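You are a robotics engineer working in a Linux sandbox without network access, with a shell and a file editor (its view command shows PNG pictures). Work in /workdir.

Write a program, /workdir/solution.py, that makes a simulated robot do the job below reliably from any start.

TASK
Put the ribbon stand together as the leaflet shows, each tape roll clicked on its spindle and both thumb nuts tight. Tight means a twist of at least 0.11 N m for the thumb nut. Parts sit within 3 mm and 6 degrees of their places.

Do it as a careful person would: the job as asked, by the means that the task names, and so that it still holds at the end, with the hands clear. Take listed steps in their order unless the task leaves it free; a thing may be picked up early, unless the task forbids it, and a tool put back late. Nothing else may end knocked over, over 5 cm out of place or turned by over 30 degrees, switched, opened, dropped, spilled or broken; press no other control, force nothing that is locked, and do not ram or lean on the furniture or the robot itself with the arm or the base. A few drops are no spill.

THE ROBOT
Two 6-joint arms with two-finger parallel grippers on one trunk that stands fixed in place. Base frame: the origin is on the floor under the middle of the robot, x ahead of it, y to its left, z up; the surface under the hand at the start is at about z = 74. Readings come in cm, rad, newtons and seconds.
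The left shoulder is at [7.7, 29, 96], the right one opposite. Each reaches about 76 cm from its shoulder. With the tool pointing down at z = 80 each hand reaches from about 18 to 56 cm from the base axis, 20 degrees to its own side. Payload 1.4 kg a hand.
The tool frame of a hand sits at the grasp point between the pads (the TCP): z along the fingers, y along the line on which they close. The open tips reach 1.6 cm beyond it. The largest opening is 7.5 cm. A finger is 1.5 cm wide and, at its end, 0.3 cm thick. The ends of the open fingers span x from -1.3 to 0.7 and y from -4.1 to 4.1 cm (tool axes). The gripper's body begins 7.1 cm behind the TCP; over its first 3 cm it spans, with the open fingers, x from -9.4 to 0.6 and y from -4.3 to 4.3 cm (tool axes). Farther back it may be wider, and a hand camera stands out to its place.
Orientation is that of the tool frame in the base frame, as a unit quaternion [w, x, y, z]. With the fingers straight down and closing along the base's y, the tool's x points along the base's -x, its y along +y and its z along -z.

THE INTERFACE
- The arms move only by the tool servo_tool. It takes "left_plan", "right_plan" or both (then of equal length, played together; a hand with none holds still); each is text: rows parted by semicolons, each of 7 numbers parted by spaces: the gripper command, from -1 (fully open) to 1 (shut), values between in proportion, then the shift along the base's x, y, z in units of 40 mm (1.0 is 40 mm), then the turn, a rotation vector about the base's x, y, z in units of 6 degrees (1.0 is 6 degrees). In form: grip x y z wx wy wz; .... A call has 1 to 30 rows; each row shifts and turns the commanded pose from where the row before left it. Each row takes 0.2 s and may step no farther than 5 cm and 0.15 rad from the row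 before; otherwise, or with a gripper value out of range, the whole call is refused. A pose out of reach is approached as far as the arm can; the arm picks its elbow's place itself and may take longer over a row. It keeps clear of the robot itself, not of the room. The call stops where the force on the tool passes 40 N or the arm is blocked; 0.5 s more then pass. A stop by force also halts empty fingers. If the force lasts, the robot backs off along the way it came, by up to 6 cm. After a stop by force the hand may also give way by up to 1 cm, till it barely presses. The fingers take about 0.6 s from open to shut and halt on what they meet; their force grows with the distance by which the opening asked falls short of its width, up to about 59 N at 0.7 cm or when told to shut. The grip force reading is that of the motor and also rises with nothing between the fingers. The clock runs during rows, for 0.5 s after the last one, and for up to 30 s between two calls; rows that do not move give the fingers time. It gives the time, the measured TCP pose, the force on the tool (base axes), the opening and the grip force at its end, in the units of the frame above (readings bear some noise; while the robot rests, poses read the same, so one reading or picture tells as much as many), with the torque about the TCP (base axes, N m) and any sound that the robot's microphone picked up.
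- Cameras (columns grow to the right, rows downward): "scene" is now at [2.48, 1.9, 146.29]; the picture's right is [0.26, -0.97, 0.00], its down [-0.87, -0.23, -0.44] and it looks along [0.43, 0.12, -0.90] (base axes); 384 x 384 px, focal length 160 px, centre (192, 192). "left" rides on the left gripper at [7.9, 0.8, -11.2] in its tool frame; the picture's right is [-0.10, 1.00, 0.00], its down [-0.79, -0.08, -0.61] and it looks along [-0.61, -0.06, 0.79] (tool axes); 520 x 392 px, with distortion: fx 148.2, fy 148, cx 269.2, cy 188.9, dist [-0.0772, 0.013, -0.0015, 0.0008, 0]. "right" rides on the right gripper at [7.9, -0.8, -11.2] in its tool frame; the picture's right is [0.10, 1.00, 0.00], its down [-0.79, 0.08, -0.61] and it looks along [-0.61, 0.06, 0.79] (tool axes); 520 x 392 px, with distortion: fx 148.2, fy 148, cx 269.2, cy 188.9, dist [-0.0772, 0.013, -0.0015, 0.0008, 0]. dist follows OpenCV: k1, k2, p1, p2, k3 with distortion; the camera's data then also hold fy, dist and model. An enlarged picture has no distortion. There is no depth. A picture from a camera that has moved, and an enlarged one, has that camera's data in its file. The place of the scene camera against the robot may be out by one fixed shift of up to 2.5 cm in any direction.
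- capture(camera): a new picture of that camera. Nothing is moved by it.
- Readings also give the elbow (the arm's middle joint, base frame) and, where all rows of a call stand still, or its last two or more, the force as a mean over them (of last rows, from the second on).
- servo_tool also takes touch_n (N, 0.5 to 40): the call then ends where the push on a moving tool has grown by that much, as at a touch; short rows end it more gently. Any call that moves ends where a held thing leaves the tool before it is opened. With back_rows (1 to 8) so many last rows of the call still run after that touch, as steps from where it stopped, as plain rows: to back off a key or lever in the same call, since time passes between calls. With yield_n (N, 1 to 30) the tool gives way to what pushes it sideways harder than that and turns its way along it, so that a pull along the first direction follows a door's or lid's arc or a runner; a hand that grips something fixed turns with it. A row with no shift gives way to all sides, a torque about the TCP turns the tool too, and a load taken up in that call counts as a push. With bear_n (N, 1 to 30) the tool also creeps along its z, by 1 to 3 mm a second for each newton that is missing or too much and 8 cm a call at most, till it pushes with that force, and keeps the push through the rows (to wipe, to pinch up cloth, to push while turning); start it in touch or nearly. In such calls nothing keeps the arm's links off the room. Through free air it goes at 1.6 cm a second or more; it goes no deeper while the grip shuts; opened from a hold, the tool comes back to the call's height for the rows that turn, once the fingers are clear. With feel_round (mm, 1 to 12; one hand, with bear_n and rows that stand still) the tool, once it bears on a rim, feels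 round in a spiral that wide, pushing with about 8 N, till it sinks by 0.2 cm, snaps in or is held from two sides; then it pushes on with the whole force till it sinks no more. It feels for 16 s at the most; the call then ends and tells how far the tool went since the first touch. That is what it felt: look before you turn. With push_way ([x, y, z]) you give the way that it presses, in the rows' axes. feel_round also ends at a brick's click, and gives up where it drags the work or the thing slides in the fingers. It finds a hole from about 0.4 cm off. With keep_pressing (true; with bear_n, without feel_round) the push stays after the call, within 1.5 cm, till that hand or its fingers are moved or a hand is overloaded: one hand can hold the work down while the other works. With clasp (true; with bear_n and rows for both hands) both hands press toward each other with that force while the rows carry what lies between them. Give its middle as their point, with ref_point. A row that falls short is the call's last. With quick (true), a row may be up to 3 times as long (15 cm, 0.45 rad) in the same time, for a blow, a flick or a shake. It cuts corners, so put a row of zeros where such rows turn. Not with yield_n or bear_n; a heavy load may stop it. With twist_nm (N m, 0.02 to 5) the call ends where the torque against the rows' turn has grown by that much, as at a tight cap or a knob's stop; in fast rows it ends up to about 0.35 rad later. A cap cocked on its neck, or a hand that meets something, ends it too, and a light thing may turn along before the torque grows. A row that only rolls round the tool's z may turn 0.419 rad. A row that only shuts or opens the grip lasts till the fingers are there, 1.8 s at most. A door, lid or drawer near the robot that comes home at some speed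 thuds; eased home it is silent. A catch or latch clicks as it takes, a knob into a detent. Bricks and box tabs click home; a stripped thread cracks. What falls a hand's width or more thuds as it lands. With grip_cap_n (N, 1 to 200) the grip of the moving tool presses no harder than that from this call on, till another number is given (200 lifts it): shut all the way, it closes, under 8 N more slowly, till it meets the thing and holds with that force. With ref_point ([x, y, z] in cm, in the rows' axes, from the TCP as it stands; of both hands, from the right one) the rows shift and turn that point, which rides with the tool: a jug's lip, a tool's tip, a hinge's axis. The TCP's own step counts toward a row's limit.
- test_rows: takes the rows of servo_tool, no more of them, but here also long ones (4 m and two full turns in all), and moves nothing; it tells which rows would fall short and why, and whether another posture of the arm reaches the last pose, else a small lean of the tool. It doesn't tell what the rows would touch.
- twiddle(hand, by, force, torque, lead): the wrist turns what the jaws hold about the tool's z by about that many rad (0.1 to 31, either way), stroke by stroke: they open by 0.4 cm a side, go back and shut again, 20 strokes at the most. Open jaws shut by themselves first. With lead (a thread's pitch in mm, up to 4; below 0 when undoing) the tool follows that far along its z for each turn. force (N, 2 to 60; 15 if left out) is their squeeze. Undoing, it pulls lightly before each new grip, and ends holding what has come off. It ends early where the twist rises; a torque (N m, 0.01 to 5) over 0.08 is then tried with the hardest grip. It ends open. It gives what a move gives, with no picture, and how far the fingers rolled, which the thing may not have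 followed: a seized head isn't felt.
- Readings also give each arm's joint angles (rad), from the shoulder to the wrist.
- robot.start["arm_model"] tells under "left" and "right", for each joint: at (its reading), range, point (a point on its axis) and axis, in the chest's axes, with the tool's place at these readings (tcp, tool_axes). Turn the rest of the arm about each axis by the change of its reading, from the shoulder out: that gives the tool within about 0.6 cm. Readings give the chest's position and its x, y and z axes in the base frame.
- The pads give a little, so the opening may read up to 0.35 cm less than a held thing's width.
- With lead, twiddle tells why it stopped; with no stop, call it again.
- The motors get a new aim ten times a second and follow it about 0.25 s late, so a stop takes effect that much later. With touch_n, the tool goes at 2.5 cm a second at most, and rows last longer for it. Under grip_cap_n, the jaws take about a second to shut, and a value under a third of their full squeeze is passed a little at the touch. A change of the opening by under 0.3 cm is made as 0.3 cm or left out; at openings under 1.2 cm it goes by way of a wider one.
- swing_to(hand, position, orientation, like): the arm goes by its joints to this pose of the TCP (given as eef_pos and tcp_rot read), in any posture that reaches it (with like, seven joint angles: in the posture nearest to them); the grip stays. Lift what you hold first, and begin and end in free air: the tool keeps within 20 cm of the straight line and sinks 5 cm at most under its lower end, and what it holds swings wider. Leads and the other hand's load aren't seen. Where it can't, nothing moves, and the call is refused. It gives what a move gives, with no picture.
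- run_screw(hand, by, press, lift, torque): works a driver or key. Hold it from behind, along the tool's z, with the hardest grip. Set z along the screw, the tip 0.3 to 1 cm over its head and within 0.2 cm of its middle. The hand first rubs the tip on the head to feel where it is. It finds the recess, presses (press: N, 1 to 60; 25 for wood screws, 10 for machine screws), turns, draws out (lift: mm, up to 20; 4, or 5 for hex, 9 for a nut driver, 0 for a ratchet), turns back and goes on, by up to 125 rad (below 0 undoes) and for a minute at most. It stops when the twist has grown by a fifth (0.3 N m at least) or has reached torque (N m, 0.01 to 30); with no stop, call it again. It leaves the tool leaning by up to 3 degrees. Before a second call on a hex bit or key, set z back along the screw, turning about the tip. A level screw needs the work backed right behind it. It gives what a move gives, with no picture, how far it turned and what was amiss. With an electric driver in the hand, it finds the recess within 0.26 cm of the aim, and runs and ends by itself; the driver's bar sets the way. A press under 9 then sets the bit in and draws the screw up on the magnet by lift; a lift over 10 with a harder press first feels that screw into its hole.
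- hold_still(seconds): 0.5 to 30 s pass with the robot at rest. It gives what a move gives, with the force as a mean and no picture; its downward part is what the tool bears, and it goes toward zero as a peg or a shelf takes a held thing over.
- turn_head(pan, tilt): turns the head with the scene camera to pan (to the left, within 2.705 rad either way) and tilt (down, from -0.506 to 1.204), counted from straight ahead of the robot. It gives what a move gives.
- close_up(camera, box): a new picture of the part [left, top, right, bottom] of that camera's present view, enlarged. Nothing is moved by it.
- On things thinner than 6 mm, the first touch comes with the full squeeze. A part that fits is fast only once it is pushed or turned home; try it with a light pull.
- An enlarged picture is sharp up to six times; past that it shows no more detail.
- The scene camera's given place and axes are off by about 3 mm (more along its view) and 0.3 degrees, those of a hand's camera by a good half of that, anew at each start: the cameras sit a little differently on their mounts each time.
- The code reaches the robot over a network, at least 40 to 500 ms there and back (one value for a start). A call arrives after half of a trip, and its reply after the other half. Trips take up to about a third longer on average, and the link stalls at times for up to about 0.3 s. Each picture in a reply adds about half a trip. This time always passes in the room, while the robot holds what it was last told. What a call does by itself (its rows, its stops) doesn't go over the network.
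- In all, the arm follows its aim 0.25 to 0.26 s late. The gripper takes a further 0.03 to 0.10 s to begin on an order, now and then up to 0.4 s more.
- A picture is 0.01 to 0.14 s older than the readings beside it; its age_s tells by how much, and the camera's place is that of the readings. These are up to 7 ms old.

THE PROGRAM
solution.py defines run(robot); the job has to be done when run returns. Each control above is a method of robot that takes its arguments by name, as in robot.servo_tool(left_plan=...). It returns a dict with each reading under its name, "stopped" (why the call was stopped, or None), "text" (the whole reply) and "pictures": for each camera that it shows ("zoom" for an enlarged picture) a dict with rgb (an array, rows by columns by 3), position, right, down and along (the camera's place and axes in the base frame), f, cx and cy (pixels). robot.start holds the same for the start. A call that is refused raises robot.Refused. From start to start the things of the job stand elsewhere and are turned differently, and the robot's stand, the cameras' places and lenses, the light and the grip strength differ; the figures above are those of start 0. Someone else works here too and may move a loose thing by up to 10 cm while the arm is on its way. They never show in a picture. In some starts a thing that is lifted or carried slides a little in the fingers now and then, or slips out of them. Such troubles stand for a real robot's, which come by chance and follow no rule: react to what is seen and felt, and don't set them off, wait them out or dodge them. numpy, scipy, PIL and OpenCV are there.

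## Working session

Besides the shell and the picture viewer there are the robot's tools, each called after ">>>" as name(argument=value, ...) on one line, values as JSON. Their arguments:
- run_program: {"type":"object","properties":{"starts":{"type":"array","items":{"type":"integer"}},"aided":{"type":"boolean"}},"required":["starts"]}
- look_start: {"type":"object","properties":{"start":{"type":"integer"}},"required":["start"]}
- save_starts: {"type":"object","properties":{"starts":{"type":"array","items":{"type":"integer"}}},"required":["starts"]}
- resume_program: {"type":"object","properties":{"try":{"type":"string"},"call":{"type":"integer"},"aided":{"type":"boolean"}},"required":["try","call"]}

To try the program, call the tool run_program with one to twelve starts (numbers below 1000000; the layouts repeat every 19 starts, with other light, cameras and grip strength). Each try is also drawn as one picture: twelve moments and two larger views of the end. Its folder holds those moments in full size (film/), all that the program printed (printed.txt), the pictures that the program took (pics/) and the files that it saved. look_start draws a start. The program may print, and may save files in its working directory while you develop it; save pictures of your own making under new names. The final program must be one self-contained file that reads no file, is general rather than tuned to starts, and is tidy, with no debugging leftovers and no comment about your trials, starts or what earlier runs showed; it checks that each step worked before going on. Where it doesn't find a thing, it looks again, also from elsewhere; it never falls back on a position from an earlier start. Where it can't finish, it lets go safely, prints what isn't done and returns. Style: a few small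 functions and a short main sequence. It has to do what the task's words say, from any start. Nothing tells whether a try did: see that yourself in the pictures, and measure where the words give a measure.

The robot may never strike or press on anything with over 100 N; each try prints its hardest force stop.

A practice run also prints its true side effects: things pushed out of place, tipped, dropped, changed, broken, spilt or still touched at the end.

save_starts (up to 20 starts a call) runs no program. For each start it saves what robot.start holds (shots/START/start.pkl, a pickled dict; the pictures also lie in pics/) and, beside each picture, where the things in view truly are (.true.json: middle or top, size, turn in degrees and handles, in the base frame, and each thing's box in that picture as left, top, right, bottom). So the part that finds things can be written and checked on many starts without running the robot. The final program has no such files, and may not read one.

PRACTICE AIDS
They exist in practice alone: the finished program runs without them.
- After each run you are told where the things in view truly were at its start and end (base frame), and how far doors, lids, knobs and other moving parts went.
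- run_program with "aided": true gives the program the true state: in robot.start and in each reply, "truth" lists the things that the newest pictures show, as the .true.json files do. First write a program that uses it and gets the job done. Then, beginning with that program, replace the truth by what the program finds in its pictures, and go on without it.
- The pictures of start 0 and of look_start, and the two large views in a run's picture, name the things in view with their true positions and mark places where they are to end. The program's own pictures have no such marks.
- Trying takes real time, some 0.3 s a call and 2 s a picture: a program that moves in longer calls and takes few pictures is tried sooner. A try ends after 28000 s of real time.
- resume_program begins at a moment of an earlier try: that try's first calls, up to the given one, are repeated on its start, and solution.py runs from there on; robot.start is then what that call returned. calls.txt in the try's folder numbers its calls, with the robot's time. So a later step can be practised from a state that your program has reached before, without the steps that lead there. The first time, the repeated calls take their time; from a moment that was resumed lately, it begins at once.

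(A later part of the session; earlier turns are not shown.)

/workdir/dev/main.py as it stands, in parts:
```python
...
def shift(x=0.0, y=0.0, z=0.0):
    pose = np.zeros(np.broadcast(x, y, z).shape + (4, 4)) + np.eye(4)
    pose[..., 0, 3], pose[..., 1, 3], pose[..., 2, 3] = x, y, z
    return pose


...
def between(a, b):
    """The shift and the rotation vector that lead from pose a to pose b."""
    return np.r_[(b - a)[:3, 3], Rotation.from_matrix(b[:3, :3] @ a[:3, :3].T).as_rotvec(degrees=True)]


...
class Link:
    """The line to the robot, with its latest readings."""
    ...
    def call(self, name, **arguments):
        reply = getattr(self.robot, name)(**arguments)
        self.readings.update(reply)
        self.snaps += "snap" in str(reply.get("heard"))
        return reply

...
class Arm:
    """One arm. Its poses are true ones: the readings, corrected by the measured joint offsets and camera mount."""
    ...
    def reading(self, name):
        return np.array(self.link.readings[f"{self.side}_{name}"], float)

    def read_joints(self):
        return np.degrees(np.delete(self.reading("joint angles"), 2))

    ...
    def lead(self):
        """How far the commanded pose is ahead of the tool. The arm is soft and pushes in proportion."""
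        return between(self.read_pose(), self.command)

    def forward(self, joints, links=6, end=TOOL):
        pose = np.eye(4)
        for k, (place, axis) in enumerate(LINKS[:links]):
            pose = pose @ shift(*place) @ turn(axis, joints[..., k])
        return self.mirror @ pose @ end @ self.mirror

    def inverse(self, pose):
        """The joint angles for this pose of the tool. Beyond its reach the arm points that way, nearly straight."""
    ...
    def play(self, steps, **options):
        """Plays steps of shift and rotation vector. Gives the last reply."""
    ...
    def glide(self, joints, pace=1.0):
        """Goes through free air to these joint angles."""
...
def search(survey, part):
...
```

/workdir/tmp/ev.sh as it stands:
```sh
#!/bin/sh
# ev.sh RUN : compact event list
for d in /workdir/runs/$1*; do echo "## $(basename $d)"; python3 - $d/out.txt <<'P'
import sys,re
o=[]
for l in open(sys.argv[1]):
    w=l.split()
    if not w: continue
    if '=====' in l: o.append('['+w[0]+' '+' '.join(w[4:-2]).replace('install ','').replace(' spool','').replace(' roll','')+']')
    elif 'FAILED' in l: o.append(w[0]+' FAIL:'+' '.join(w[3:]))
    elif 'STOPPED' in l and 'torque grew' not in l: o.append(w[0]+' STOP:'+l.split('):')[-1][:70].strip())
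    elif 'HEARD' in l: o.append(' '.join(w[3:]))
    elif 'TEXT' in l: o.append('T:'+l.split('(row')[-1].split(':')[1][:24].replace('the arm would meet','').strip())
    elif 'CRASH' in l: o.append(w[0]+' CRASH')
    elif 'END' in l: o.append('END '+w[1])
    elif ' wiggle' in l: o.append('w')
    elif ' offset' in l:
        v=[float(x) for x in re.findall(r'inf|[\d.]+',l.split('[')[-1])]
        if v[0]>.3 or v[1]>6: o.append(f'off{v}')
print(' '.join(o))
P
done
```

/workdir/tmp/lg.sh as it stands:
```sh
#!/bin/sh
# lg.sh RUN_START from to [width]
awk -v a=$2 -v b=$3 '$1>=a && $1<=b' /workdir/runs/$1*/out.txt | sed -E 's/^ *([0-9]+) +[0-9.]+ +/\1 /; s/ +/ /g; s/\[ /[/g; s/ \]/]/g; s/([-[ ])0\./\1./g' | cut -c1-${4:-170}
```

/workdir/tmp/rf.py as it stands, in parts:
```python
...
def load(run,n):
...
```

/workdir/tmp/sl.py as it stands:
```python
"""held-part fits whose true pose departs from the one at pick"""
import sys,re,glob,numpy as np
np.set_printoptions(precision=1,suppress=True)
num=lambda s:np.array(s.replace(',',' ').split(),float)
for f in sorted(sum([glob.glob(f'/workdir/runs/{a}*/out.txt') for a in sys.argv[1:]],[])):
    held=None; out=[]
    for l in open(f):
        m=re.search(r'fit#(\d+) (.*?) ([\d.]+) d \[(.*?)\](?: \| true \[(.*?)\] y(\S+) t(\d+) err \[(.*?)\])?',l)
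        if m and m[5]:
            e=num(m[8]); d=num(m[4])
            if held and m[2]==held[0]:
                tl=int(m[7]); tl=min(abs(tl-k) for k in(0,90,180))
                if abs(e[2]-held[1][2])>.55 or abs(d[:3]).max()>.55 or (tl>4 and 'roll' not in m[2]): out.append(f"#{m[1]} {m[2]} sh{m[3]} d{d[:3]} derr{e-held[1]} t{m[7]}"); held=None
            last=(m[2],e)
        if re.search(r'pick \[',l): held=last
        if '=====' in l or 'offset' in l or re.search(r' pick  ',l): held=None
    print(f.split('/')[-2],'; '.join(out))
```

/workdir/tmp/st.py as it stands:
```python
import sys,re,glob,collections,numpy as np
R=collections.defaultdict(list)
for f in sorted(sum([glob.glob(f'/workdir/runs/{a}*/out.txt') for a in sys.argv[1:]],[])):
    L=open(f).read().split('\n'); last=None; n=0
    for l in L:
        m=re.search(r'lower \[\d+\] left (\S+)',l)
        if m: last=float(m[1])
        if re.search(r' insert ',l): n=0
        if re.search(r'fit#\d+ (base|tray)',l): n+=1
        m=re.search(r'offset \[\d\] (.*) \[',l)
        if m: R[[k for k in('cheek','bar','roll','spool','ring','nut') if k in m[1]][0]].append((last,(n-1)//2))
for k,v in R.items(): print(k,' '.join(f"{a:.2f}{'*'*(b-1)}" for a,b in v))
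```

```bash
cd /workdir/tmp; sh ev.sh 035 | sed 's/\(T:the \)\{3,\}/TTT /g'; python3 st.py 035; python3 sl.py 035
```

```text
## 035_start118
[0 g] [33 g] [41 site_base] [134 cheek 1] w [171 cheek 2] w w w w w w w w w w 292 FAIL:the cheek 2 does not go in T:the arm can't take that w w [353 cheek 3] w [397 bar 1] [430 red] snap [539 green] snap T:the arm is stretched; s T:the arm is stretched; s 598 FAIL:the fingers don't get down to the green roll [671 pink] [713 gold] [754 ring 1] [797 ring 2] [836 purple] [872 teal] [908 nut 1] w [948 nut 2] w END 1425.8
## 035_start119
[0 g] [34 g] [42 site_base] [133 cheek 1] w w w w w w w w w w 262 FAIL:the cheek 1 does not go in w [321 cheek 2] 340 FAIL:the base is not where it was [396 cheek 3] [430 bar 1] off[0.46, 3.18] [462 red] snap [568 green] snap w w [673 pink] [717 gold] w [759 ring 1] [804 ring 2] [845 purple] [885 teal] 890 FAIL:the teal spool is not where it was [933 nut 1] w [971 nut 2] w END 1270.1
## 035_start198
[0 g] [31 g] [40 site_base] 139 FAIL:the fingers don't get down to the base 155 STOP:the force on the tool passed its limit at 40 N (the readings are from T:the force on the tool p 161 FAIL:the fingers don't get down to the base [220 cheek 1] [257 cheek 2] [294 cheek 3] [327 bar 1] [359 red] snap [464 green] 511 FAIL:the green roll did not click snap [619 pink] [667 gold] [711 ring 1] [748 ring 2] [784 purple] [823 teal] [860 nut 1] w [897 nut 2] w END 920.6
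## 035_start201
[0 g] [31 g] [39 site_base] [79 cheek 1] [111 cheek 2] 131 FAIL:the base is not where it was 172 FAIL:the base is not where it was 219 FAIL:the base is not where it was off[0.44, 1.61] [273 cheek 3] w [315 bar 1] [355 red] T:joint 4 at its end (1 i snap [466 green] snap [572 pink] 576 FAIL:the pink spool is not where it was [633 gold] [673 ring 1] [711 ring 2] [750 purple] [788 teal] 798 FAIL:the teal spool is not where it was [845 nut 1] w [881 nut 2] w END 1040.7
## 035_start202
[0 g] [32 g] [40 site_base] [104 cheek 1] [137 cheek 2] w [178 cheek 3] w w w w w [257 bar 1] [293 red] snap [398 green] snap [502 pink] [546 gold] [588 ring 1] [627 ring 2] off[0.1, 13.41] [662 purple] [700 teal] [737 nut 1] w off[0.93, 4.27] [778 nut 2] w END 983.1
## 035_start203
[0 g] [34 g] [42 site_base] [42 cheek 1] [75 cheek 2] w [112 cheek 3] [148 bar 1] w [187 red] snap [302 green] snap [397 pink] [441 gold] [483 ring 1] [521 ring 2] [557 purple] [592 teal] [628 nut 1] w [665 nut 2] END 828.4
## 035_start204
[0 g] [32 g] [40 site_base] 45 STOP:the force on the tool passed its limit at 40 N (the readings are from T:the force on the tool p 47 FAIL:the base is not between the fingers 50 STOP:the force on the tool passed its limit at 40 N (the readings are from T:the force on the tool p 50 FAIL:the left arm was stopped on its way 53 STOP:the force on the tool passed its limit at 40 N (the readings are from T:the force on the tool p 53 FAIL:the left arm was stopped on its way 79 FAIL:the base is not between the fingers T:joint 4 at its end (1 i [128 cheek 1] [160 cheek 2] [194 cheek 3] [230 bar 1] w w off[0.54, 1.19] [274 red] snap [379 green] snap [473 pink] 481 FAIL:the pink spool is not where it was [532 gold] [573 ring 1] [613 ring 2] w [652 purple] [689 teal] 701 FAIL:the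 teal spool is not where it was [751 nut 1] 755 STOP:the force on the tool passed its limit at 40 N (the readings are from T:the force on the tool p 757 STOP:the force on the tool passed its limit at 40 N (the readings are from T:the force on the tool p 757 FAIL:the fingers don't get down to the nut 1 759 STOP:the force on the tool passed its limit at 40 N (the readings are from T:the force on the tool p 759 FAIL:the left arm was stopped on its way 761 STOP:the force on the tool passed its limit at 40 N (the readings are from T:the force on the tool p 761 FAIL:the left arm was stopped on its way 763 STOP:the force on the tool passed its limit at 40 N (the readings are from T:the force on the tool p 763 FAIL:the left arm was stopped on its way 765 STOP:the force on the tool passed its limit at 40 N (the readings are from T:the force on the tool p 765 FAIL:the left arm was stopped on its way 767 STOP:the force on the tool passed its limit at 40 N (the readings are from T:the force on the tool p 767 FAIL:the left arm was stopped on its way END 861.4
## 035_start206
[0 g] [34 g] [45 site_base] [45 cheek 1] [81 cheek 2] w [118 cheek 3] w [155 bar 1] [195 red] snap [301 green] snap T:joint 4 at its end (1 i [406 pink] [447 gold] 466 STOP:the held thing left the tool; the commanded pose is now the measured 466 FAIL:the left arm was stopped on its way [518 ring 1] [557 ring 2] off[0.13, 13.72] [595 purple] [631 teal] [667 nut 1] [700 nut 2] w END 1039.9
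cheek 0.82 0.63 0.74 0.77 0.64 0.73 0.83 0.69 0.79 0.81 0.54 0.72 0.79 0.73 0.81** 0.91 0.83 0.68 0.88 0.64 0.74 0.77 0.79 0.73
bar 0.75 0.87 0.70 1.18 0.63 0.41 0.64 0.63
roll 0.80 0.75 0.79 0.74 0.80 0.74 0.82 0.74 0.80 0.81 0.84 0.66 0.82 0.79 0.75 0.81
spool 0.68 0.80 0.72 0.86 0.64 0.80 0.70 0.94 0.45 0.79 0.57 0.79 0.74 0.66 0.67 0.82 0.84 0.65 0.63 0.86 0.78 0.76 0.77 0.79 0.82 0.87 0.73 0.58 0.82 0.75 0.77 0.88
ring 0.71 0.86 0.94 0.87 0.68 0.85 0.90 0.81 0.74 0.72 0.68 0.77 0.81 0.76 0.79 0.93
nut 0.68 0.62 0.75 0.67 0.61 0.59 0.71 0.60 0.11 0.72 0.58 0.64 0.55 0.76
035_start118 #42 cheek 2 sh0.64 d[0.4 0.2 0.5] derr[-0.3  0.2 -0.8] t3; #70 cheek 2 sh0.76 d[-0.1 -0.   0.1] derr[-0.7  0.5  0.6] t0; #75 cheek 3 sh0.85 d[-0.2 -0.2  1. ] derr[-0.7  0.   0.3] t1; #86 bar 1 sh0.89 d[-0.1  0.  -0.3] derr[-0.6  0.2  0.6] t1; #119 green roll sh0.89 d[0.1 0.  0.1] derr[-1.   0.5 -0.7] t90
035_start119 #34 cheek 1 sh0.79 d[ 0.  -0.   0.6] derr[0.7 0.3 0.4] t0; #62 cheek 2 sh0.90 d[-0.2 -0.2 -0.6] derr[-1.2 -0.9 -2.4] t1; #94 bar 1 sh0.90 d[ 0.1 -0.3  0.4] derr[0.8 0.3 0.7] t0; #106 red roll sh0.93 d[-0.  -0.  -0.7] derr[-0.4 -0.6  0.1] t87; #150 ring 1 sh0.73 d[ 0.  -0.1  0.6] derr[0.5 0.1 0. ] t1
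035_start198 #29 cheek 1 sh0.72 d[-0.2 -0.1  0.7] derr[-0.8 -0.7  0.3] t1; #47 cheek 2 sh0.74 d[-0.1 -0.2  0.7] derr[-1.  -0.5  0.4] t1; #65 cheek 3 sh0.76 d[ 0.1 -0.3  0.7] derr[-1.2 -0.4  0.4] t0
035_start201 #20 cheek 1 sh0.86 d[ 0.   0.1 -0.1] derr[ 2.2  0.5 -0.6] t0; #23 cheek 2 sh0.54 d[-0.1  0.2 -0.1] derr[0.7 0.4 1.2] t9; #33 cheek 2 sh0.89 d[-0.1 -0.1  0.1] derr[-0.3 -0.5 -1.5] t1; #46 cheek 2 sh0.82 d[-0.  -0.2 -0.2] derr[-0.  -0.7 -1. ] t1; #59 cheek 2 sh0.80 d[-0.1  0.   0.4] derr[1.4 1.  0.6] t0; #134 ring 1 sh0.72 d[0.1 0.  0.6] derr[ 1.4 -0.5 -0.2] t1
035_start202 #15 teal spool sh0.79 d[ 0.2 -0.4  0.9] derr[ 1.2 -0.2 -0.4] t1; #32 cheek 2 sh0.76 d[ 0.4 -0.3 -0.1] derr[ 1.8  0.2 -1.5] t1; #67 red roll sh0.72 d[-0.1  0.1  0.6] derr[-0.9 -0.6 -0.2] t1; #79 red roll sh0.80 d[-0.1  0.   1.1] derr[-0.6 -0.6  0. ] t90; #91 green roll sh0.68 d[0.  0.2 0.6] derr[-1.4 -0.5  0.2] t0; #119 gold spool sh0.92 d[-0.1  0.   1.2] derr[-0.6  0.6  0. ] t0; #128 ring 1 sh0.75 d[-0.3  0.2  0.6] derr[ 0.9 -0.2 -0.1] t0; #162 nut 1 sh0.73 d[-0.3  0.3  0.8] derr[-0.5  0.6  0.2] t0
035_start203 #24 cheek 2 sh0.78 d[-0.  -0.   0.6] derr[-0.1  0.4  0.3] t1; #52 red roll sh0.73 d[ 0.1 -0.   0.7] derr[-0.3 -0.4  0.4] t1; #103 ring 1 sh0.80 d[ 0.1 -0.   0.6] derr[ 0.1 -0.1  0.1] t1; #147 nut 2 sh0.79 d[ 0.  -0.   0.6] derr[ 0.2 -0.5 -0.2] t2
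035_start204 #48 bar 1 sh0.79 d[ 0.2 -0.4  0.4] derr[-1.4 -0.3  0.7] t0; #51 red roll sh0.98 d[-0.1  0.1  0. ] derr[ 1.9 -0.  -0.7] t1; #74 green roll sh0.93 d[0.1 0.1 0.1] derr[-3.5  0.2 -0.8] t90
035_start206 #38 bar 1 sh0.98 d[-0.   0.  -0.4] derr[ 0.7  0.6 -0.6] t1; #70 green roll sh0.69 d[-0.2 -0.   0.6] derr[ 0.4  0.4 -0.3] t90; #78 green roll sh0.77 d[-0.1 -0.1  0.8] derr[-0.5 -0.4  0. ] t90
```

```bash
cd /workdir/tmp; sh lg.sh 035_start204 0 128 230 | grep -v "^[0-9]\{1,2\} \(fit#[0-9] \|fit#10 \)" | awk '$1>=32' | head -60; echo; sh lg.sh 035_start204 751 761 200
```

```text
32 calibrate [32] [(array([-2.81, -.7 , 2.08, 3.78, .12, -.43]), array([.01, -.04, .13, -.04, -.11, -.07])), (array([2.66, -.05, -.24, -.77, .34, -2.69]), array([.03, -.08, -.08, -.01, -.03, -.05]))] head [-1.36 -1.3 .54 . -. 2.26
32 ===== 2 g real 50
32 take_stock 
33 cross [1] right err [.16 .02 .12 .75 .17 .27] q [-44. 2. 98. 79. 90. -44.] lead [. . . . . .]
40 take_stock [8] base[43.4 2.5] tray[39.4 -22.8] red roll[26.4 18.9] green roll[58.8 -9.1] pink spool[64.8 31.1] gold spool[27.4 7.5] purple spool[48.9 32.5] teal spool[55.6 23.3] nut 1[56.4 11.8] nut 2[34.3 35.4] yaw -83.9
40 ===== 3 site_base real 63
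40 base_site [0] [40. 4.5] -84 [] cost 1.2
40 carry_base 
40 pick left base 
42 cross [2] left err [-.66 .61 -.06 1.24 1.67 -.08] q [34. 67. 32. 79. 90. 40.] lead [. . . . . .]
43 fit#11 base .84 d [.5 -.67 .57 -.61 .56 -.26] | true [44.4, .7, 78.3] y-86 t0 err [-.41 1.22 .57]
45 STOPPED servo_tool stopped in row 1 (left hand): the force on the tool passed its limit at 40 N (the readings are from after the stop); the commanded pose is now the mea
45 TEXT ['stopped in row 1 (left hand): the force on the tool passed its limit at 40 N (the readings are from after the stop); the commanded pose is now the measured one']
45 lower [2] left 1.58 err [-1.31 .64 1.83 1.19 2.72 -.25] F[6.1 -3.8 -1.3] lead [. . . . . .]
46 fit#12 base .85 d [.16 .19 .27 .31 -. .25] | true [44.4, .7, 78.3] y-86 t0 err [-.25 1.39 .84]
46 lower [0] left -.59 err [-1.15 .81 .59 1.5 2.72 -.] F[6.1 -3.8 -1.3] lead [. . . . . .]
47 FAILED the base is not between the fingers
47 recover 
49 take_stock 
50 STOPPED servo_tool stopped in row 1 (left hand): the force on the tool passed its limit at 40 N (the readings are from after the stop); the commanded pose is now the mea
50 TEXT ['stopped in row 1 (left hand): the force on the tool passed its limit at 40 N (the readings are from after the stop); the commanded pose is now the measured one']
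50 FAILED the left arm was stopped on its way
50 recover 
52 take_stock 
53 STOPPED servo_tool stopped in row 1 (left hand): the force on the tool passed its limit at 40 N (the readings are from after the stop); the commanded pose is now the mea
53 TEXT ['stopped in row 1 (left hand): the force on the tool passed its limit at 40 N (the readings are from after the stop); the commanded pose is now the measured one']
53 FAILED the left arm was stopped on its way
53 recover 
55 take_stock 
57 cross [2] left err [.2 -.12 -.11 -.36 -.09 -.42] q [-45. 3. 97. 80. 90. -44.] lead [. . . . . .]
64 take_stock [9] base[43.4 2.5] tray[39.4 -22.8] red roll[26.4 18.9] green roll[58.8 -9.1] pink spool[64.9 31.1] gold spool[27.4 7.5] purple spool[48.9 32.5] teal spool[55.7 23.3] nut 1[56.5 11.8] nut 2[34.3 35.5] yaw -83.9
64 base_site [0] [40. 4.5] -84 [] cost 1.2
64 carry_base 
64 pick left base 
66 cross [2] left err [.47 .08 1.55 .05 -.83 -.34] q [34. 66. 38. 77. 90. 41.] lead [. . . . . .]
67 fit#13 base .81 d [1.23 -.91 1.5 -1.64 -1.14 -.17] | true [44.4, .7, 78.3] y-86 t0 err [.17 1.05 1.5]
72 lower [5] left -.16 err [4.5 -2.85 .16 -6.65 -8.95 .03] F[3.5 -2.1 -1.6] lead [1.6 -1.4 -.6 -3.5 -3.9 .2]
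73 fit#14 base .58 d [-1.09 .03 .3 -.56 .27 -.17] | true [44.4, .8, 78.3] y-86 t0 err [-.9 1.02 1.8]
78 lower [5] left -.19 err [7.2 -5.34 .19 -12.83 -16.61 -.09] F[-3.4 2.3 -1.] lead [1.8 -1.7 -.1 -3.9 -4.3 .3]
79 FAILED the base is not between the fingers
79 recover 
81 TEXT ['left hand out of reach, approached as far as the arm can: row 3 (row 3: joint 4 at its end (1 is at the shoulder); short by 1.4 cm and .0 rad)']
81 take_stock 
83 cross [2] left err [.25 -.15 -.22 -.36 -.09 -.42] q [-45. 3. 97. 80. 90. -45.] lead [. . . . . .]
90 take_stock [9] base[43.4 2.6] tray[39.4 -22.8] red roll[26.4 18.9] green roll[58.8 -9.1] pink spool[64.9 31.1] gold spool[27.4 7.5] purple spool[48.9 32.5] teal spool[55.6 23.3] nut 1[56.5 11.8] nut 2[34.3 35.5] yaw -83.9
90 base_site [0] [40. 4.5] -84 [] cost 1.2
90 carry_base 
90 pick right base 
92 cross [2] right err [.18 .13 .47 .22 -.43 .12] q [38. 56. 53. 63. 95. 32.] lead [. . . . . .]
93 fit#15 base .88 d [.03 .12 .09 -.05 .26 -.01] | true [44.4, .8, 78.3] y-86 t0 err [-.98 1.91 .09]
96 lower [3] left -.24 err [.13 .1 .24 .31 -.38 .] F[1.7 .8 .] lead [-.2 . -.5 -.1 .4 .2]
97 fit#16 base .88 d [.01 .07 -. .13 -.04 -.02] | true [44.4, .8, 78.3] y-86 t0 err [-.97 1.97 .09]
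98 lower [1] left .01 err [-.08 .01 -.01 -.07 .24 .06] F[4.9 4.3 -.5] lead [-.2 .1 -.2 -.3 .7 .3]
99 pick [9] [44.04 .85 79.61] yaw 6 tilt 10 F[-1.7 -1.7 .3] w .96
116 base down [.7 1.18 .29 1.81 -2.15 .5] [-5.4 -5.6 -1.8] [.16 .36 -.08 1.54 -2.92 .71]
119 take_stock 
121 cross [2] right err [-.23 -.05 -.54 -.05 .51 .15] q [-44. 3. 96. 81. 90. -44.] lead [. . . . . .]
128 take_stock [9] base[39.9 4.1] tray[39.4 -22.8] red roll[26.4 18.9] green roll[58.8 -9.1] pink spool[64.9 31.1] gold spool[27.4 7.5] purple spool[48.9 32.5] teal spool[55.6 23.3] nut 1[56.5 11.8] nut 2[34.3 35.5] yaw -84.9
128 ===== 4 install cheek 1 real 150
128 route [0] cheek 1 right spot None [.89 1. .59] None

751 fit#135 base .75 d [-.11 -. .47 -.76 1.2 .02] | true [41.0, 2.4, 78.3] y-87 t0 err [-.69 1.39 .47]
751 fit#136 teal spool .99 d [.01 .05 -.07 .6 -1.17 -.84] | true [41.9, -6.8, 80.3] y-126 t0 err [-.25 1.43 .53]
751 offset [2] teal spool [.08 1.56]
751 ===== 16 install nut 1 real 879
751 route [0] nut 1 left spot None [.62 1. .6] None
751 pick left nut 1 
752 cross [1] left err [.07 -.13 .16 -.54 .15 .08] q [11. 69. 39. 71. 79. 97.] lead [. . . . . .]
753 fit#137 nut 1 .85 d [1.63 -.32 1.27 -.09 -1.11 -.27] | true [57.7, 9.3, 74.9] y113 t0 err [.38 2.15 1.18]
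755 STOPPED servo_tool stopped in row 2 (left hand): the force on the tool passed its limit at 40 N (the readings are from after the stop); the commanded pose is now the mea
755 TEXT ['stopped in row 2 (left hand): the force on the tool passed its limit at 40 N (the readings are from after the stop); the commanded pose is now the measured one']
755 lower [2] left 2.78 err [1.48 -.12 -.04 .75 -2.83 -.06] F[-9.7 2.7 1.] lead [. . . . . .]
756 fit#138 nut 1 .84 d [.24 -.25 -.51 -.13 .12 -.54] | true [57.7, 9.3, 74.9] y113 t0 err [.63 1.9 .66]
757 STOPPED servo_tool stopped in row 1 (left hand): the force on the tool passed its limit at 40 N (the readings are from after the stop); the commanded pose is now the mea
757 TEXT ['stopped in row 1 (left hand): the force on the tool passed its limit at 40 N (the readings are from after the stop); the commanded pose is now the measured one']
757 lower [1] left 2.05 err [1.86 -.36 -1.88 1.09 -2.91 -.76] F[7.9 -1.5 1.7] lead [. . . . . .]
757 FAILED the fingers don't get down to the nut 1
757 recover 
759 STOPPED servo_tool stopped in row 4 (left hand): the force on the tool passed its limit at 40 N (the readings are from after the stop); the commanded pose is now the mea
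759 TEXT ['stopped in row 4 (left hand): the force on the tool passed its limit at 40 N (the readings are from after the stop); the commanded pose is now the measured one']
759 FAILED the left arm was stopped on its way
759 recover 
761 STOPPED servo_tool stopped in row 4 (left hand): the force on the tool passed its limit at 40 N (the readings are from after the stop); the commanded pose is now the mea
761 TEXT ['stopped in row 4 (left hand): the force on the tool passed its limit at 40 N (the readings are from after the stop); the commanded pose is now the measured one']
761 FAILED the left arm was stopped on its way
761 recover 
```

```bash
cd /workdir; cp solution.py tmp/sol_035.py; cat dev/main.py > solution.py; cat >> solution.py <<'P'
def run(robot):
    np.set_printoptions(precision=1,suppress=True,linewidth=200)
    robot.start['pictures']=__import__('pickle').load(open('/workdir/runs/035_start204/st/start.pkl','rb'))['pictures']
    link=Link(robot); arm=Arm(link,'left'); q=arm.read_joints(); P=arm.forward(q)
    print(q,arm.reading('force'),arm.reading('elbow'))
    for k in range(8):
        q2=q+(0,1.0,0,-1.0,0,0); P2=arm.forward(q2); r=arm.play([between(P,P2)]); q,P=q2,P2
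        print(q[1:4],arm.read_joints()[1:4],arm.reading('force'),arm.reading('eef_pos'),r['stopped'] and r['stopped'][:60])
        if r['stopped']: break
    link.call('capture',camera='scene')
P
```

```text
(no output)
```

>>> resume_program(try="035_start204", call=66)

```text
start 204: the program ran to its end; ended at 108 s after 9 calls; force stops 3, the hardest at 40 N; side effects: rs base is still touched; picture: runs/036_start204/film.png
truly, at the start (base frame, cm): ribbon stand base middle [44.4, 0.7, 78.3], turned -86.0 degrees; stand cheek middle [46.8, -19.2, 77.7], turned -91.0 degrees; stand cheek middle [46.7, -23.4, 77.7], turned -91.0 degrees; stand cheek middle [46.6, -27.6, 77.7], turned -91.0 degrees; tear bar middle [38.1, -24.3, 76.5], turned -91.0 degrees; tape spindle middle [33.4, -20.2, 77.0], turned -91.0 degrees; tape spindle middle [33.2, -27.7, 77.0], turned -91.0 degrees; pink ribbon spool middle [66.7, 28.1, 75.1], turned -92.0 degrees; gold ribbon spool middle [28.6, 6.3, 75.1], turned 148.0 degrees; purple ribbon spool middle [50.7, 30.0, 75.1], turned 124.0 degrees; teal ribbon spool middle [57.0, 20.7, 75.1], turned 79.0 degrees; spacer ring middle [27.4, -20.1, 77.0], turned -91.0 degrees; spacer ring middle [27.2, -27.6, 77.0], turned -91.0 degrees; red tape roll middle [28.2, 17.8, 74.9], turned 41.0 degrees; green tape roll middle [59.3, -11.5, 74.9], turned 179.0 degrees; thumb nut middle [57.7, 9.3, 74.9], turned 113.0 degrees
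truly, at the end (base frame, cm): ribbon stand base middle [44.4, 0.8, 78.3], turned -86.0 degrees; stand cheek middle [46.8, -19.2, 77.7], turned -91.0 degrees; stand cheek middle [46.7, -23.4, 77.7], turned -91.0 degrees; stand cheek middle [46.6, -27.6, 77.7], turned -91.0 degrees; tear bar middle [38.1, -24.3, 76.5], turned -91.0 degrees; tape spindle middle [33.4, -20.2, 77.0], turned -91.0 degrees; tape spindle middle [33.2, -27.7, 77.0], turned -91.0 degrees; pink ribbon spool middle [66.7, 28.1, 75.1], turned -92.0 degrees; gold ribbon spool middle [28.6, 6.3, 75.1], turned 148.0 degrees; purple ribbon spool middle [50.7, 30.0, 75.1], turned 124.0 degrees; spacer ring middle [27.4, -20.1, 77.0], turned -91.0 degrees; spacer ring middle [27.2, -27.6, 77.0], turned -91.0 degrees; red tape roll middle [28.2, 17.8, 74.9], turned 41.0 degrees; green tape roll middle [59.3, -11.5, 74.9], turned 179.0 degrees; thumb nut middle [36.7, 33.8, 74.9], turned 141.0 degrees; parts board middle [39.3, -24.3, 75.6], turned -91.0 degrees
[37.  66.4 35.7 73.4 89.4 41.1] [ 6.7 -5.6 -3.1] [ 26.9  14.2 106.6]
[67.4 35.7 72.4] [65.3 36.4 78.4] [ 1.2 -0.3  0.8] [42.4 -1.2 83.9] None
[68.4 35.7 71.4] [67.7 35.7 77.5] [-6.   3.5 -1.8] [42.5 -1.2 82.2] None
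[69.4 35.7 70.4] [68.7 35.1 77.3] [-4.8  2.9 -0.8] [42.6 -1.3 81.6] None
[70.4 35.7 69.4] [69.6 35.1 77.2] [-4.6  2.6 -0.8] [42.4 -1.1 80.9] None
[71.4 35.7 68.4] [70.9 34.5 76.8] [-9.6  6.9 -0.6] [42.4 -1.3 80. ] None
[72.4 35.7 67.4] [71.7 34.6 77. ] [ 5.2 -3.8 -1.2] [42.1 -1.1 79.3] None
[73.4 35.7 66.4] [72.4 35.2 77. ] [-0.2  0.6  0.8] [41.8 -0.7 78.7] None
[74.4 35.7 65.4] [72.7 35.2 76.9] [-7.6  5.5  3.5] [41.7 -0.8 78.4] None
```

```bash
cd /workdir; ls runs/036_start204/film runs/036_start204/pics; grep -h "cross.*q \[" runs/03[025]_*/out.txt | python3 -c "
import sys,re,numpy as np
R=[]
for l in sys.stdin:
    e=np.array(re.search(r'err \[(.*?)\]',l)[1].split(),float); q=np.array(re.search(r'q \[(.*?)\]',l)[1].split(),float); R.append(np.r_[q,np.linalg.norm(e[:3]),np.linalg.norm(e[3:])])
R=np.array(R)
for a,b in ((20,30),(30,35),(35,40),(40,45),(45,50),(50,60),(60,80),(80,180)):
    S=R[(R[:,2]>=a)&(R[:,2]<b)]; print(a,b,len(S),np.percentile(S[:,6:],[50,90,100],axis=0).round(2).T.tolist() if len(S) else '')
print(R[R[:,2]<45].round(1)[:40].tolist())
"
```

```text
runs/036_start204/film:
00_0s.png
01_5s.png
02_18s.png
03_23s.png
04_38s.png
05_47s.png
06_70s.png
07_75s.png
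08_89s.png
09_100s.png
10_108s.png
11_108s.png

runs/036_start204/pics:
090_scene.json
090_scene.png
20 30 8 [[0.29, 1.24, 1.8], [0.58, 2.59, 3.38]]
30 35 21 [[0.45, 1.04, 1.66], [0.68, 2.08, 2.72]]
35 40 48 [[0.38, 0.9, 1.9], [0.48, 1.23, 2.62]]
40 45 54 [[0.36, 0.9, 2.59], [0.56, 0.96, 3.82]]
45 50 50 [[0.48, 1.13, 2.53], [0.55, 1.33, 3.92]]
50 60 110 [[0.34, 0.64, 1.16], [0.47, 0.89, 1.37]]
60 80 154 [[0.32, 0.61, 1.15], [0.48, 0.82, 1.17]]
80 180 709 [[0.34, 0.56, 1.1], [0.52, 0.86, 1.82]]
[[40.0, 58.0, 35.0, 79.0, 81.0, -49.0, 0.1, 0.5], [17.0, 56.0, 40.0, 79.0, 62.0, -81.0, 0.5, 0.2], [64.0, 57.0, 34.0, 81.0, 115.0, 72.0, 0.1, 0.4], [50.0, 66.0, 36.0, 66.0, 106.0, 51.0, 0.2, 0.4], [14.0, 50.0, 44.0, 82.0, 66.0, -79.0, 0.2, 0.6], [18.0, 56.0, 41.0, 78.0, 61.0, -81.0, 0.3, 0.8], [64.0, 56.0, 35.0, 80.0, 114.0, 72.0, 0.4, 0.6], [72.0, 64.0, 42.0, 45.0, 81.0, -16.0, 2.6, 0.3], [72.0, 63.0, 44.0, 44.0, 81.0, -16.0, 2.5, 0.4], [69.0, 69.0, 36.0, 71.0, 101.0, -114.0, 0.4, 0.7], [24.0, 66.0, 40.0, 57.0, 78.0, -34.0, 0.1, 0.3], [2.0, 66.0, 41.0, 54.0, 96.0, 16.0, 0.2, 0.2], [40.0, 60.0, 43.0, 75.0, 78.0, 99.0, 0.2, 0.3], [73.0, 51.0, 41.0, 75.0, 122.0, 65.0, 0.1, 0.3], [18.0, 55.0, 42.0, 79.0, 61.0, -81.0, 0.7, 1.1], [63.0, 57.0, 34.0, 81.0, 114.0, 72.0, 0.4, 0.9], [34.0, 63.0, 38.0, 70.0, 96.0, 34.0, 0.3, 0.4], [56.0, 63.0, 43.0, 52.0, 112.0, 43.0, 0.5, 0.4], [52.0, 67.0, 31.0, 64.0, 104.0, 42.0, 1.7, 2.0], [14.0, 50.0, 44.0, 82.0, 66.0, -79.0, 0.1, 0.3], [64.0, 56.0, 36.0, 80.0, 114.0, 72.0, 0.3, 0.5], [62.0, 67.0, 35.0, 57.0, 114.0, 48.0, 0.1, 0.5], [-13.0, 64.0, 44.0, 71.0, 90.0, 74.0, 0.3, 0.7], [51.0, 67.0, 36.0, 76.0, 90.0, 96.0, 0.2, 0.3], [46.0, 65.0, 42.0, 71.0, 45.0, -88.0, 0.3, 0.4], [28.0, 58.0, 34.0, 66.0, 75.0, -34.0, 0.4, 0.4], [64.0, 56.0, 36.0, 80.0, 114.0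, 72.0, 0.4, 0.6], [54.0, 64.0, 40.0, 66.0, 72.0, -60.0, 0.5, 0.9], [50.0, 63.0, 44.0, 73.0, 90.0, 95.0, 0.2, 0.6], [57.0, 68.0, 35.0, 75.0, 78.0, 102.0, 0.2, 0.5], [17.0, 56.0, 41.0, 78.0, 61.0, -81.0, 0.2, 0.7], [35.0, 69.0, 32.0, 51.0, 85.0, -9.0, 0.6, 0.9], [64.0, 56.0, 36.0, 80.0, 115.0, 72.0, 0.1, 0.2], [54.0, 69.0, 32.0, 56.0, 121.0, 50.0, 0.1, 0.1], [56.0, 65.0, 41.0, 56.0, 114.0, 51.0, 0.7, 0.7], [50.0, 64.0, 42.0, 62.0, 105.0, 49.0, 0.6, 1.0], [26.0, 65.0, 38.0, 49.0, 100.0, 18.0, 0.3, 0.2], [39.0, 69.0, 36.0, 54.0, 72.0, -40.0, 0.1, 0.2], [40.0, 59.0, 34.0, 80.0, 81.0, -49.0, 0.2, 0.3], [7.0, 55.0, 43.0, 80.0, 57.0, -87.0, 0.5, 0.6]]
```

View /workdir/runs/036_start204/film.png

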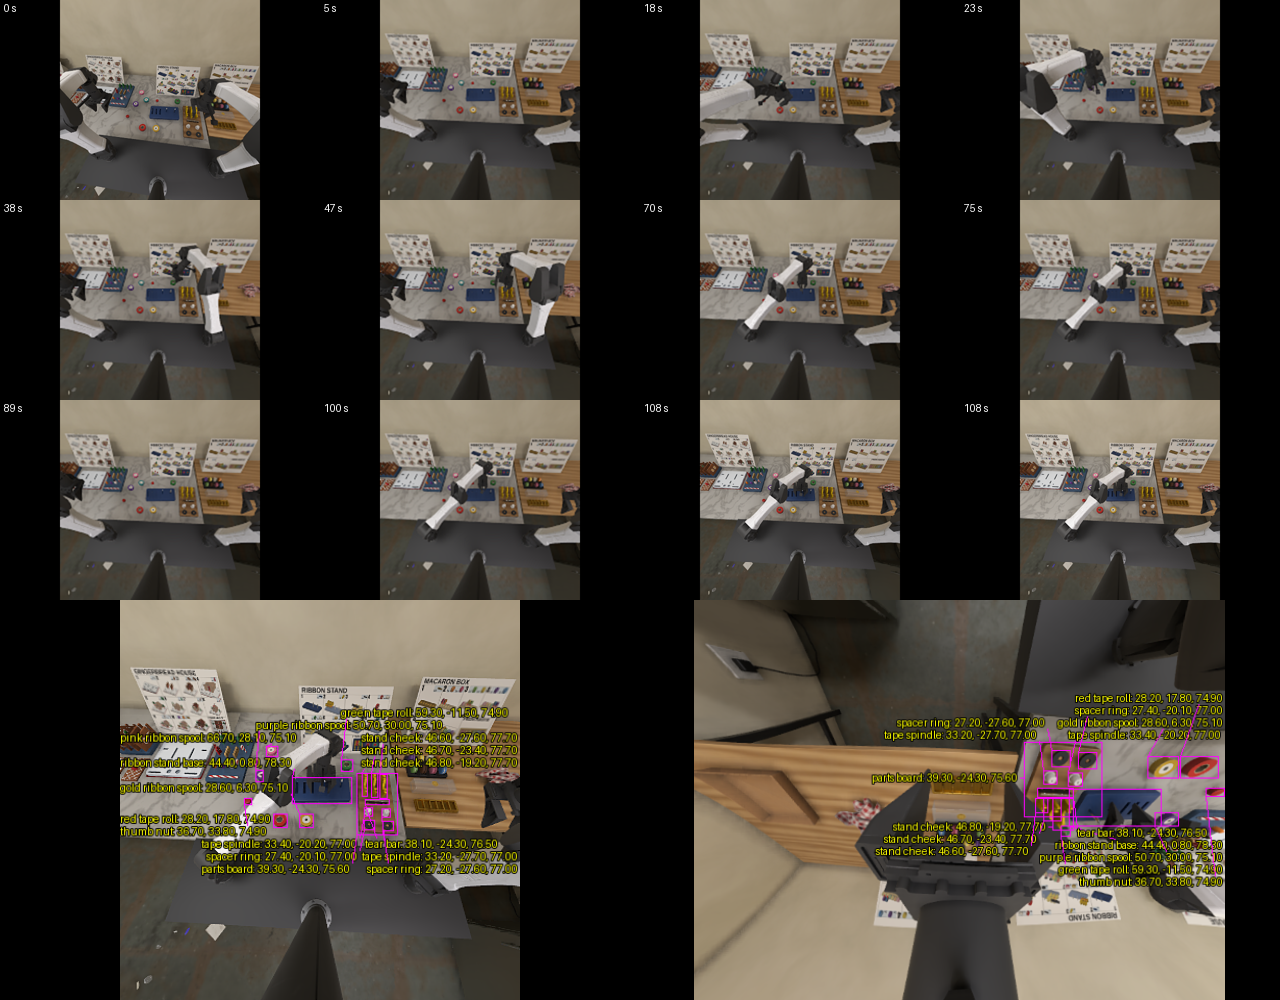

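```bash
cd /workdir; cat dev/main.py > solution.py; cat >> solution.py <<'P'
def run(robot):
    np.set_printoptions(precision=1,suppress=True,linewidth=200)
    robot.start['pictures']=__import__('pickle').load(open('/workdir/runs/035_start204/st/start.pkl','rb'))['pictures']
    link=Link(robot); arm=Arm(link,'left')
    def show(s): print(s,link.readings['t'],arm.read_joints(),arm.reading('force'),arm.reading('eef_pos'))
    show('0')
    for k in range(5): link.call('hold_still',seconds=0.5+0.07*k); show('still')
    link.call('hold_still',seconds=4); show('still4')
    for k in range(3): link.call('hold_still',seconds=0.5+0.07*k); show('still')
    for k in range(4):
        arm.play([np.array([-.7,.7,0,0,0,0])]); show('in')
        link.call('hold_still',seconds=0.6); show('  still')
P
```

```text
(no output)
```

>>> resume_program(try="035_start204", call=66)

```text
start 204: the program ran to its end; ended at 124 s after 17 calls; force stops 0; side effects: none; picture: runs/037_start204/film.png
truly, at the start (base frame, cm): ribbon stand base middle [44.4, 0.7, 78.3], turned -86.0 degrees; stand cheek middle [46.8, -19.2, 77.7], turned -91.0 degrees; stand cheek middle [46.7, -23.4, 77.7], turned -91.0 degrees; stand cheek middle [46.6, -27.6, 77.7], turned -91.0 degrees; tear bar middle [38.1, -24.3, 76.5], turned -91.0 degrees; tape spindle middle [33.4, -20.2, 77.0], turned -91.0 degrees; tape spindle middle [33.2, -27.7, 77.0], turned -91.0 degrees; pink ribbon spool middle [66.7, 28.1, 75.1], turned -92.0 degrees; gold ribbon spool middle [28.6, 6.3, 75.1], turned 148.0 degrees; purple ribbon spool middle [50.7, 30.0, 75.1], turned 124.0 degrees; teal ribbon spool middle [57.0, 20.7, 75.1], turned 79.0 degrees; spacer ring middle [27.4, -20.1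, 77.0], turned -91.0 degrees; spacer ring middle [27.2, -27.6, 77.0], turned -91.0 degrees; red tape roll middle [28.2, 17.8, 74.9], turned 41.0 degrees; green tape roll middle [59.3, -11.5, 74.9], turned 179.0 degrees; thumb nut middle [57.7, 9.3, 74.9], turned 113.0 degrees
truly, at the end (base frame, cm): ribbon stand base middle [44.4, 0.8, 78.3], turned -86.0 degrees; stand cheek middle [46.8, -19.2, 77.7], turned -91.0 degrees; stand cheek middle [46.7, -23.4, 77.7], turned -91.0 degrees; stand cheek middle [46.6, -27.6, 77.7], turned -91.0 degrees; tear bar middle [38.1, -24.3, 76.5], turned -91.0 degrees; tape spindle middle [33.4, -20.2, 77.0], turned -91.0 degrees; tape spindle middle [33.2, -27.7, 77.0], turned -91.0 degrees; pink ribbon spool middle [66.7, 28.1, 75.1], turned -92.0 degrees; gold ribbon spool middle [28.6, 6.3, 75.1], turned 148.0 degrees; purple ribbon spool middle [50.7, 30.0, 75.1], turned 124.0 degrees; teal ribbon spool middle [57.0, 20.7, 75.1], turned 79.0 degrees; spacer ring middle [27.4, -20.1, 77.0], turned -91.0 degrees; spacer ring middle [27.2, -27.6, 77.0], turned -91.0 degrees; red tape roll middle [28.2, 17.8, 74.9], turned 41.0 degrees; green tape roll middle [59.3, -11.5, 74.9], turned 179.0 degrees; thumb nut middle [57.7, 9.3, 74.9], turned 113.0 degrees
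0 100.8 [37.  66.4 35.7 73.4 89.4 41.1] [ 6.7 -5.6 -3.1] [44.1 -2.5 83.1]
still 101.9 [37.1 66.9 35.6 78.3 89.2 41.4] [ 6.3 -4.2 -0.6] [42.2 -1.4 83. ]
still 103.2 [37.1 66.8 35.9 78.3 89.3 41.4] [ 5.4 -4.6 -1. ] [42.2 -1.3 82.9]
still 104.4 [37.1 66.8 36.  78.3 89.3 41.3] [ 5.5 -4.3 -0.2] [42.2 -1.3 82.9]
still 105.7 [37.1 66.8 36.  78.3 89.3 41.3] [ 4.8 -3.7 -1.2] [42.2 -1.3 82.9]
still 107.2 [37.1 66.8 36.  78.3 89.3 41.2] [ 4.9 -4.8 -1.6] [42.2 -1.3 82.9]
still4 111.8 [37.1 66.7 36.1 78.3 89.4 41.2] [ 4.5 -4.9 -0.8] [42.2 -1.2 82.9]
still 112.9 [37.1 66.7 36.1 78.3 89.4 41.2] [ 5.4 -3.7 -0.9] [42.2 -1.2 82.9]
still 114.2 [37.1 66.7 36.1 78.3 89.4 41.2] [ 4.2 -4.1 -2.3] [42.2 -1.2 82.9]
still 115.4 [37.1 66.7 36.1 78.3 89.4 41.2] [ 4.2 -3.7 -1.3] [42.2 -1.2 82.9]
in 116.7 [36.9 61.  45.1 79.9 89.8 40.9] [ 4.2 -3.4  0.4] [39.8  1.  84.2]
  still 118.0 [36.9 61.  45.2 79.9 89.8 40.9] [ 5.1 -3.5  0.8] [39.8  1.  84.2]
in 118.8 [36.6 57.9 51.3 77.4 89.8 40.6] [ 4.6 -3.   0.2] [39.1  1.7 84.2]
  still 120.0 [36.6 57.9 51.3 77.4 89.8 40.6] [ 2.7 -2.6  0.1] [39.1  1.7 84.2]
in 120.9 [36.5 54.6 57.2 74.7 89.8 40.5] [ 2.5 -2.7  0.7] [38.4  2.4 84.3]
  still 122.1 [36.5 54.6 57.2 74.5 89.8 40.5] [ 1.9 -2.3  0. ] [38.5  2.4 84.2]
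in 122.9 [36.2 51.9 62.6 72.2 89.8 40.3] [ 2.8 -2.9 -0.7] [37.7  3.1 84.2]
  still 124.2 [36.2 51.9 62.6 72.2 89.8 40.3] [ 2.8 -2.1  0.9] [37.7  3.2 84.2]
```

```bash
cd /workdir; cat dev/main.py > solution.py; cat >> solution.py <<'P'
def run(robot):
    import pickle
    np.set_printoptions(precision=1,suppress=True,linewidth=200)
    robot.start['pictures']=pickle.load(open('/workdir/runs/035_start204/st/start.pkl','rb'))['pictures']
    link=Link(robot); arm=Arm(link,'left'); arm.offsets=np.array([-2.81, -.7 , 2.08, 3.78, .12, -.43])
    def show(s): print(s,link.readings['t'],arm.read_joints(),arm.reading('force'),arm.reading('eef_pos'),'lead',arm.lead())
    show('0'); goal=arm.forward(np.array([34,67,32,79,90,40.]))
    arm.opening=2.8
    for dz in (3,0):
        q=arm.inverse(shift(z=dz)@goal); print('goal',q-arm.offsets)
        arm.glide(q); show('glide'); print([l[:200] for l in link.readings['text'].split('\n') if not l.startswith(('left_','right_','truth','chest','head'))])
        for k in range(2): link.call('hold_still',seconds=0.5); show('still')
P
```

```text
(no output)
```

>>> resume_program(try="035_start204", call=40)

```text
start 204: the program ran to its end; ended at 71 s after 6 calls; force stops 0; side effects: none; picture: runs/038_start204/film.png
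truly, at the start (base frame, cm): ribbon stand base middle [44.4, 0.7, 78.3], turned -86.0 degrees; stand cheek middle [46.8, -19.2, 77.7], turned -91.0 degrees; stand cheek middle [46.7, -23.4, 77.7], turned -91.0 degrees; stand cheek middle [46.6, -27.6, 77.7], turned -91.0 degrees; tear bar middle [38.1, -24.3, 76.5], turned -91.0 degrees; tape spindle middle [33.4, -20.2, 77.0], turned -91.0 degrees; tape spindle middle [33.2, -27.7, 77.0], turned -91.0 degrees; pink ribbon spool middle [66.7, 28.1, 75.1], turned -92.0 degrees; gold ribbon spool middle [28.6, 6.3, 75.1], turned 148.0 degrees; purple ribbon spool middle [50.7, 30.0, 75.1], turned 124.0 degrees; teal ribbon spool middle [57.0, 20.7, 75.1], turned 79.0 degrees; spacer ring middle [27.4, -20.1, 77.0], turned -91.0 degrees; spacer ring middle [27.2, -27.6, 77.0], turned -91.0 degrees; red tape roll middle [28.2, 17.8, 74.9], turned 41.0 degrees; green tape roll middle [59.3, -11.5, 74.9], turned 179.0 degrees; thumb nut middle [57.7, 9.3, 74.9], turned 113.0 degrees
truly, at the end (base frame, cm): ribbon stand base middle [44.4, 0.7, 78.3], turned -86.0 degrees; stand cheek middle [46.8, -19.2, 77.7], turned -91.0 degrees; stand cheek middle [46.7, -23.4, 77.7], turned -91.0 degrees; stand cheek middle [46.6, -27.6, 77.7], turned -91.0 degrees; tear bar middle [38.1, -24.3, 76.5], turned -91.0 degrees; tape spindle middle [33.4, -20.2, 77.0], turned -91.0 degrees; tape spindle middle [33.2, -27.7, 77.0], turned -91.0 degrees; pink ribbon spool middle [66.7, 28.1, 75.1], turned -92.0 degrees; gold ribbon spool middle [28.6, 6.3, 75.1], turned 148.0 degrees; purple ribbon spool middle [50.7, 30.0, 75.1], turned 124.0 degrees; teal ribbon spool middle [57.0, 20.7, 75.1], turned 79.0 degrees; spacer ring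 middle [27.4, -20.1, 77.0], turned -91.0 degrees; spacer ring middle [27.2, -27.6, 77.0], turned -91.0 degrees; red tape roll middle [28.2, 17.8, 74.9], turned 41.0 degrees; green tape roll middle [59.3, -11.5, 74.9], turned 179.0 degrees; thumb nut middle [57.7, 9.3, 74.9], turned 113.0 degrees
0 60.5 [-44.6   3.2  95.   76.7  89.4 -44.2] [ 1.  -0.6 -0.3] [ 23.6  51.5 100.6] lead [0. 0. 0. 0. 0. 0.]
goal [36.8 68.2 22.3 82.4 89.9 40.4]
glide 65.8 [36.7 65.1 27.7 73.8 90.1 39.9] [-4.1  4.2 -1.5] [46.8 -3.9 87.8] lead [0. 0. 0. 0. 0. 0.]
['t: 65.8', "left joints allow a turn about the tool's z of: [0.175, -1.222]"]
still 67.0 [36.8 65.8 27.5 73.7 90.1 40. ] [-4.6  4.5 -2.4] [46.8 -4.  87.2] lead [ 0.1  0.1  0.6 -0.3 -0.4 -0. ]
still 68.1 [36.8 65.8 27.5 73.7 90.1 40. ] [-5.2  4.4 -2.3] [46.8 -4.  87.2] lead [ 0.1  0.1  0.6 -0.3 -0.4 -0. ]
goal [36.8 67.7 29.9 75.2 89.9 40.4]
glide 68.9 [37.  67.8 28.7 75.2 89.8 40.6] [ 4.1 -2.3 -0.2] [45.5 -3.4 84.9] lead [0. 0. 0. 0. 0. 0.]
['t: 68.9', "left joints allow a turn about the tool's z of: [0.175, -1.222]"]
still 70.1 [37.  68.  29.5 75.5 89.8 40.6] [ 0.8  0.2 -0.3] [45.1 -3.1 84.4] lead [ 0.4 -0.3  0.5 -0.8 -0.9  0. ]
still 71.2 [37.  68.  29.5 75.5 89.8 40.6] [ 0.5  0.1 -0.5] [45.1 -3.1 84.4] lead [ 0.4 -0.3  0.5 -0.8 -0.9  0. ]
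```

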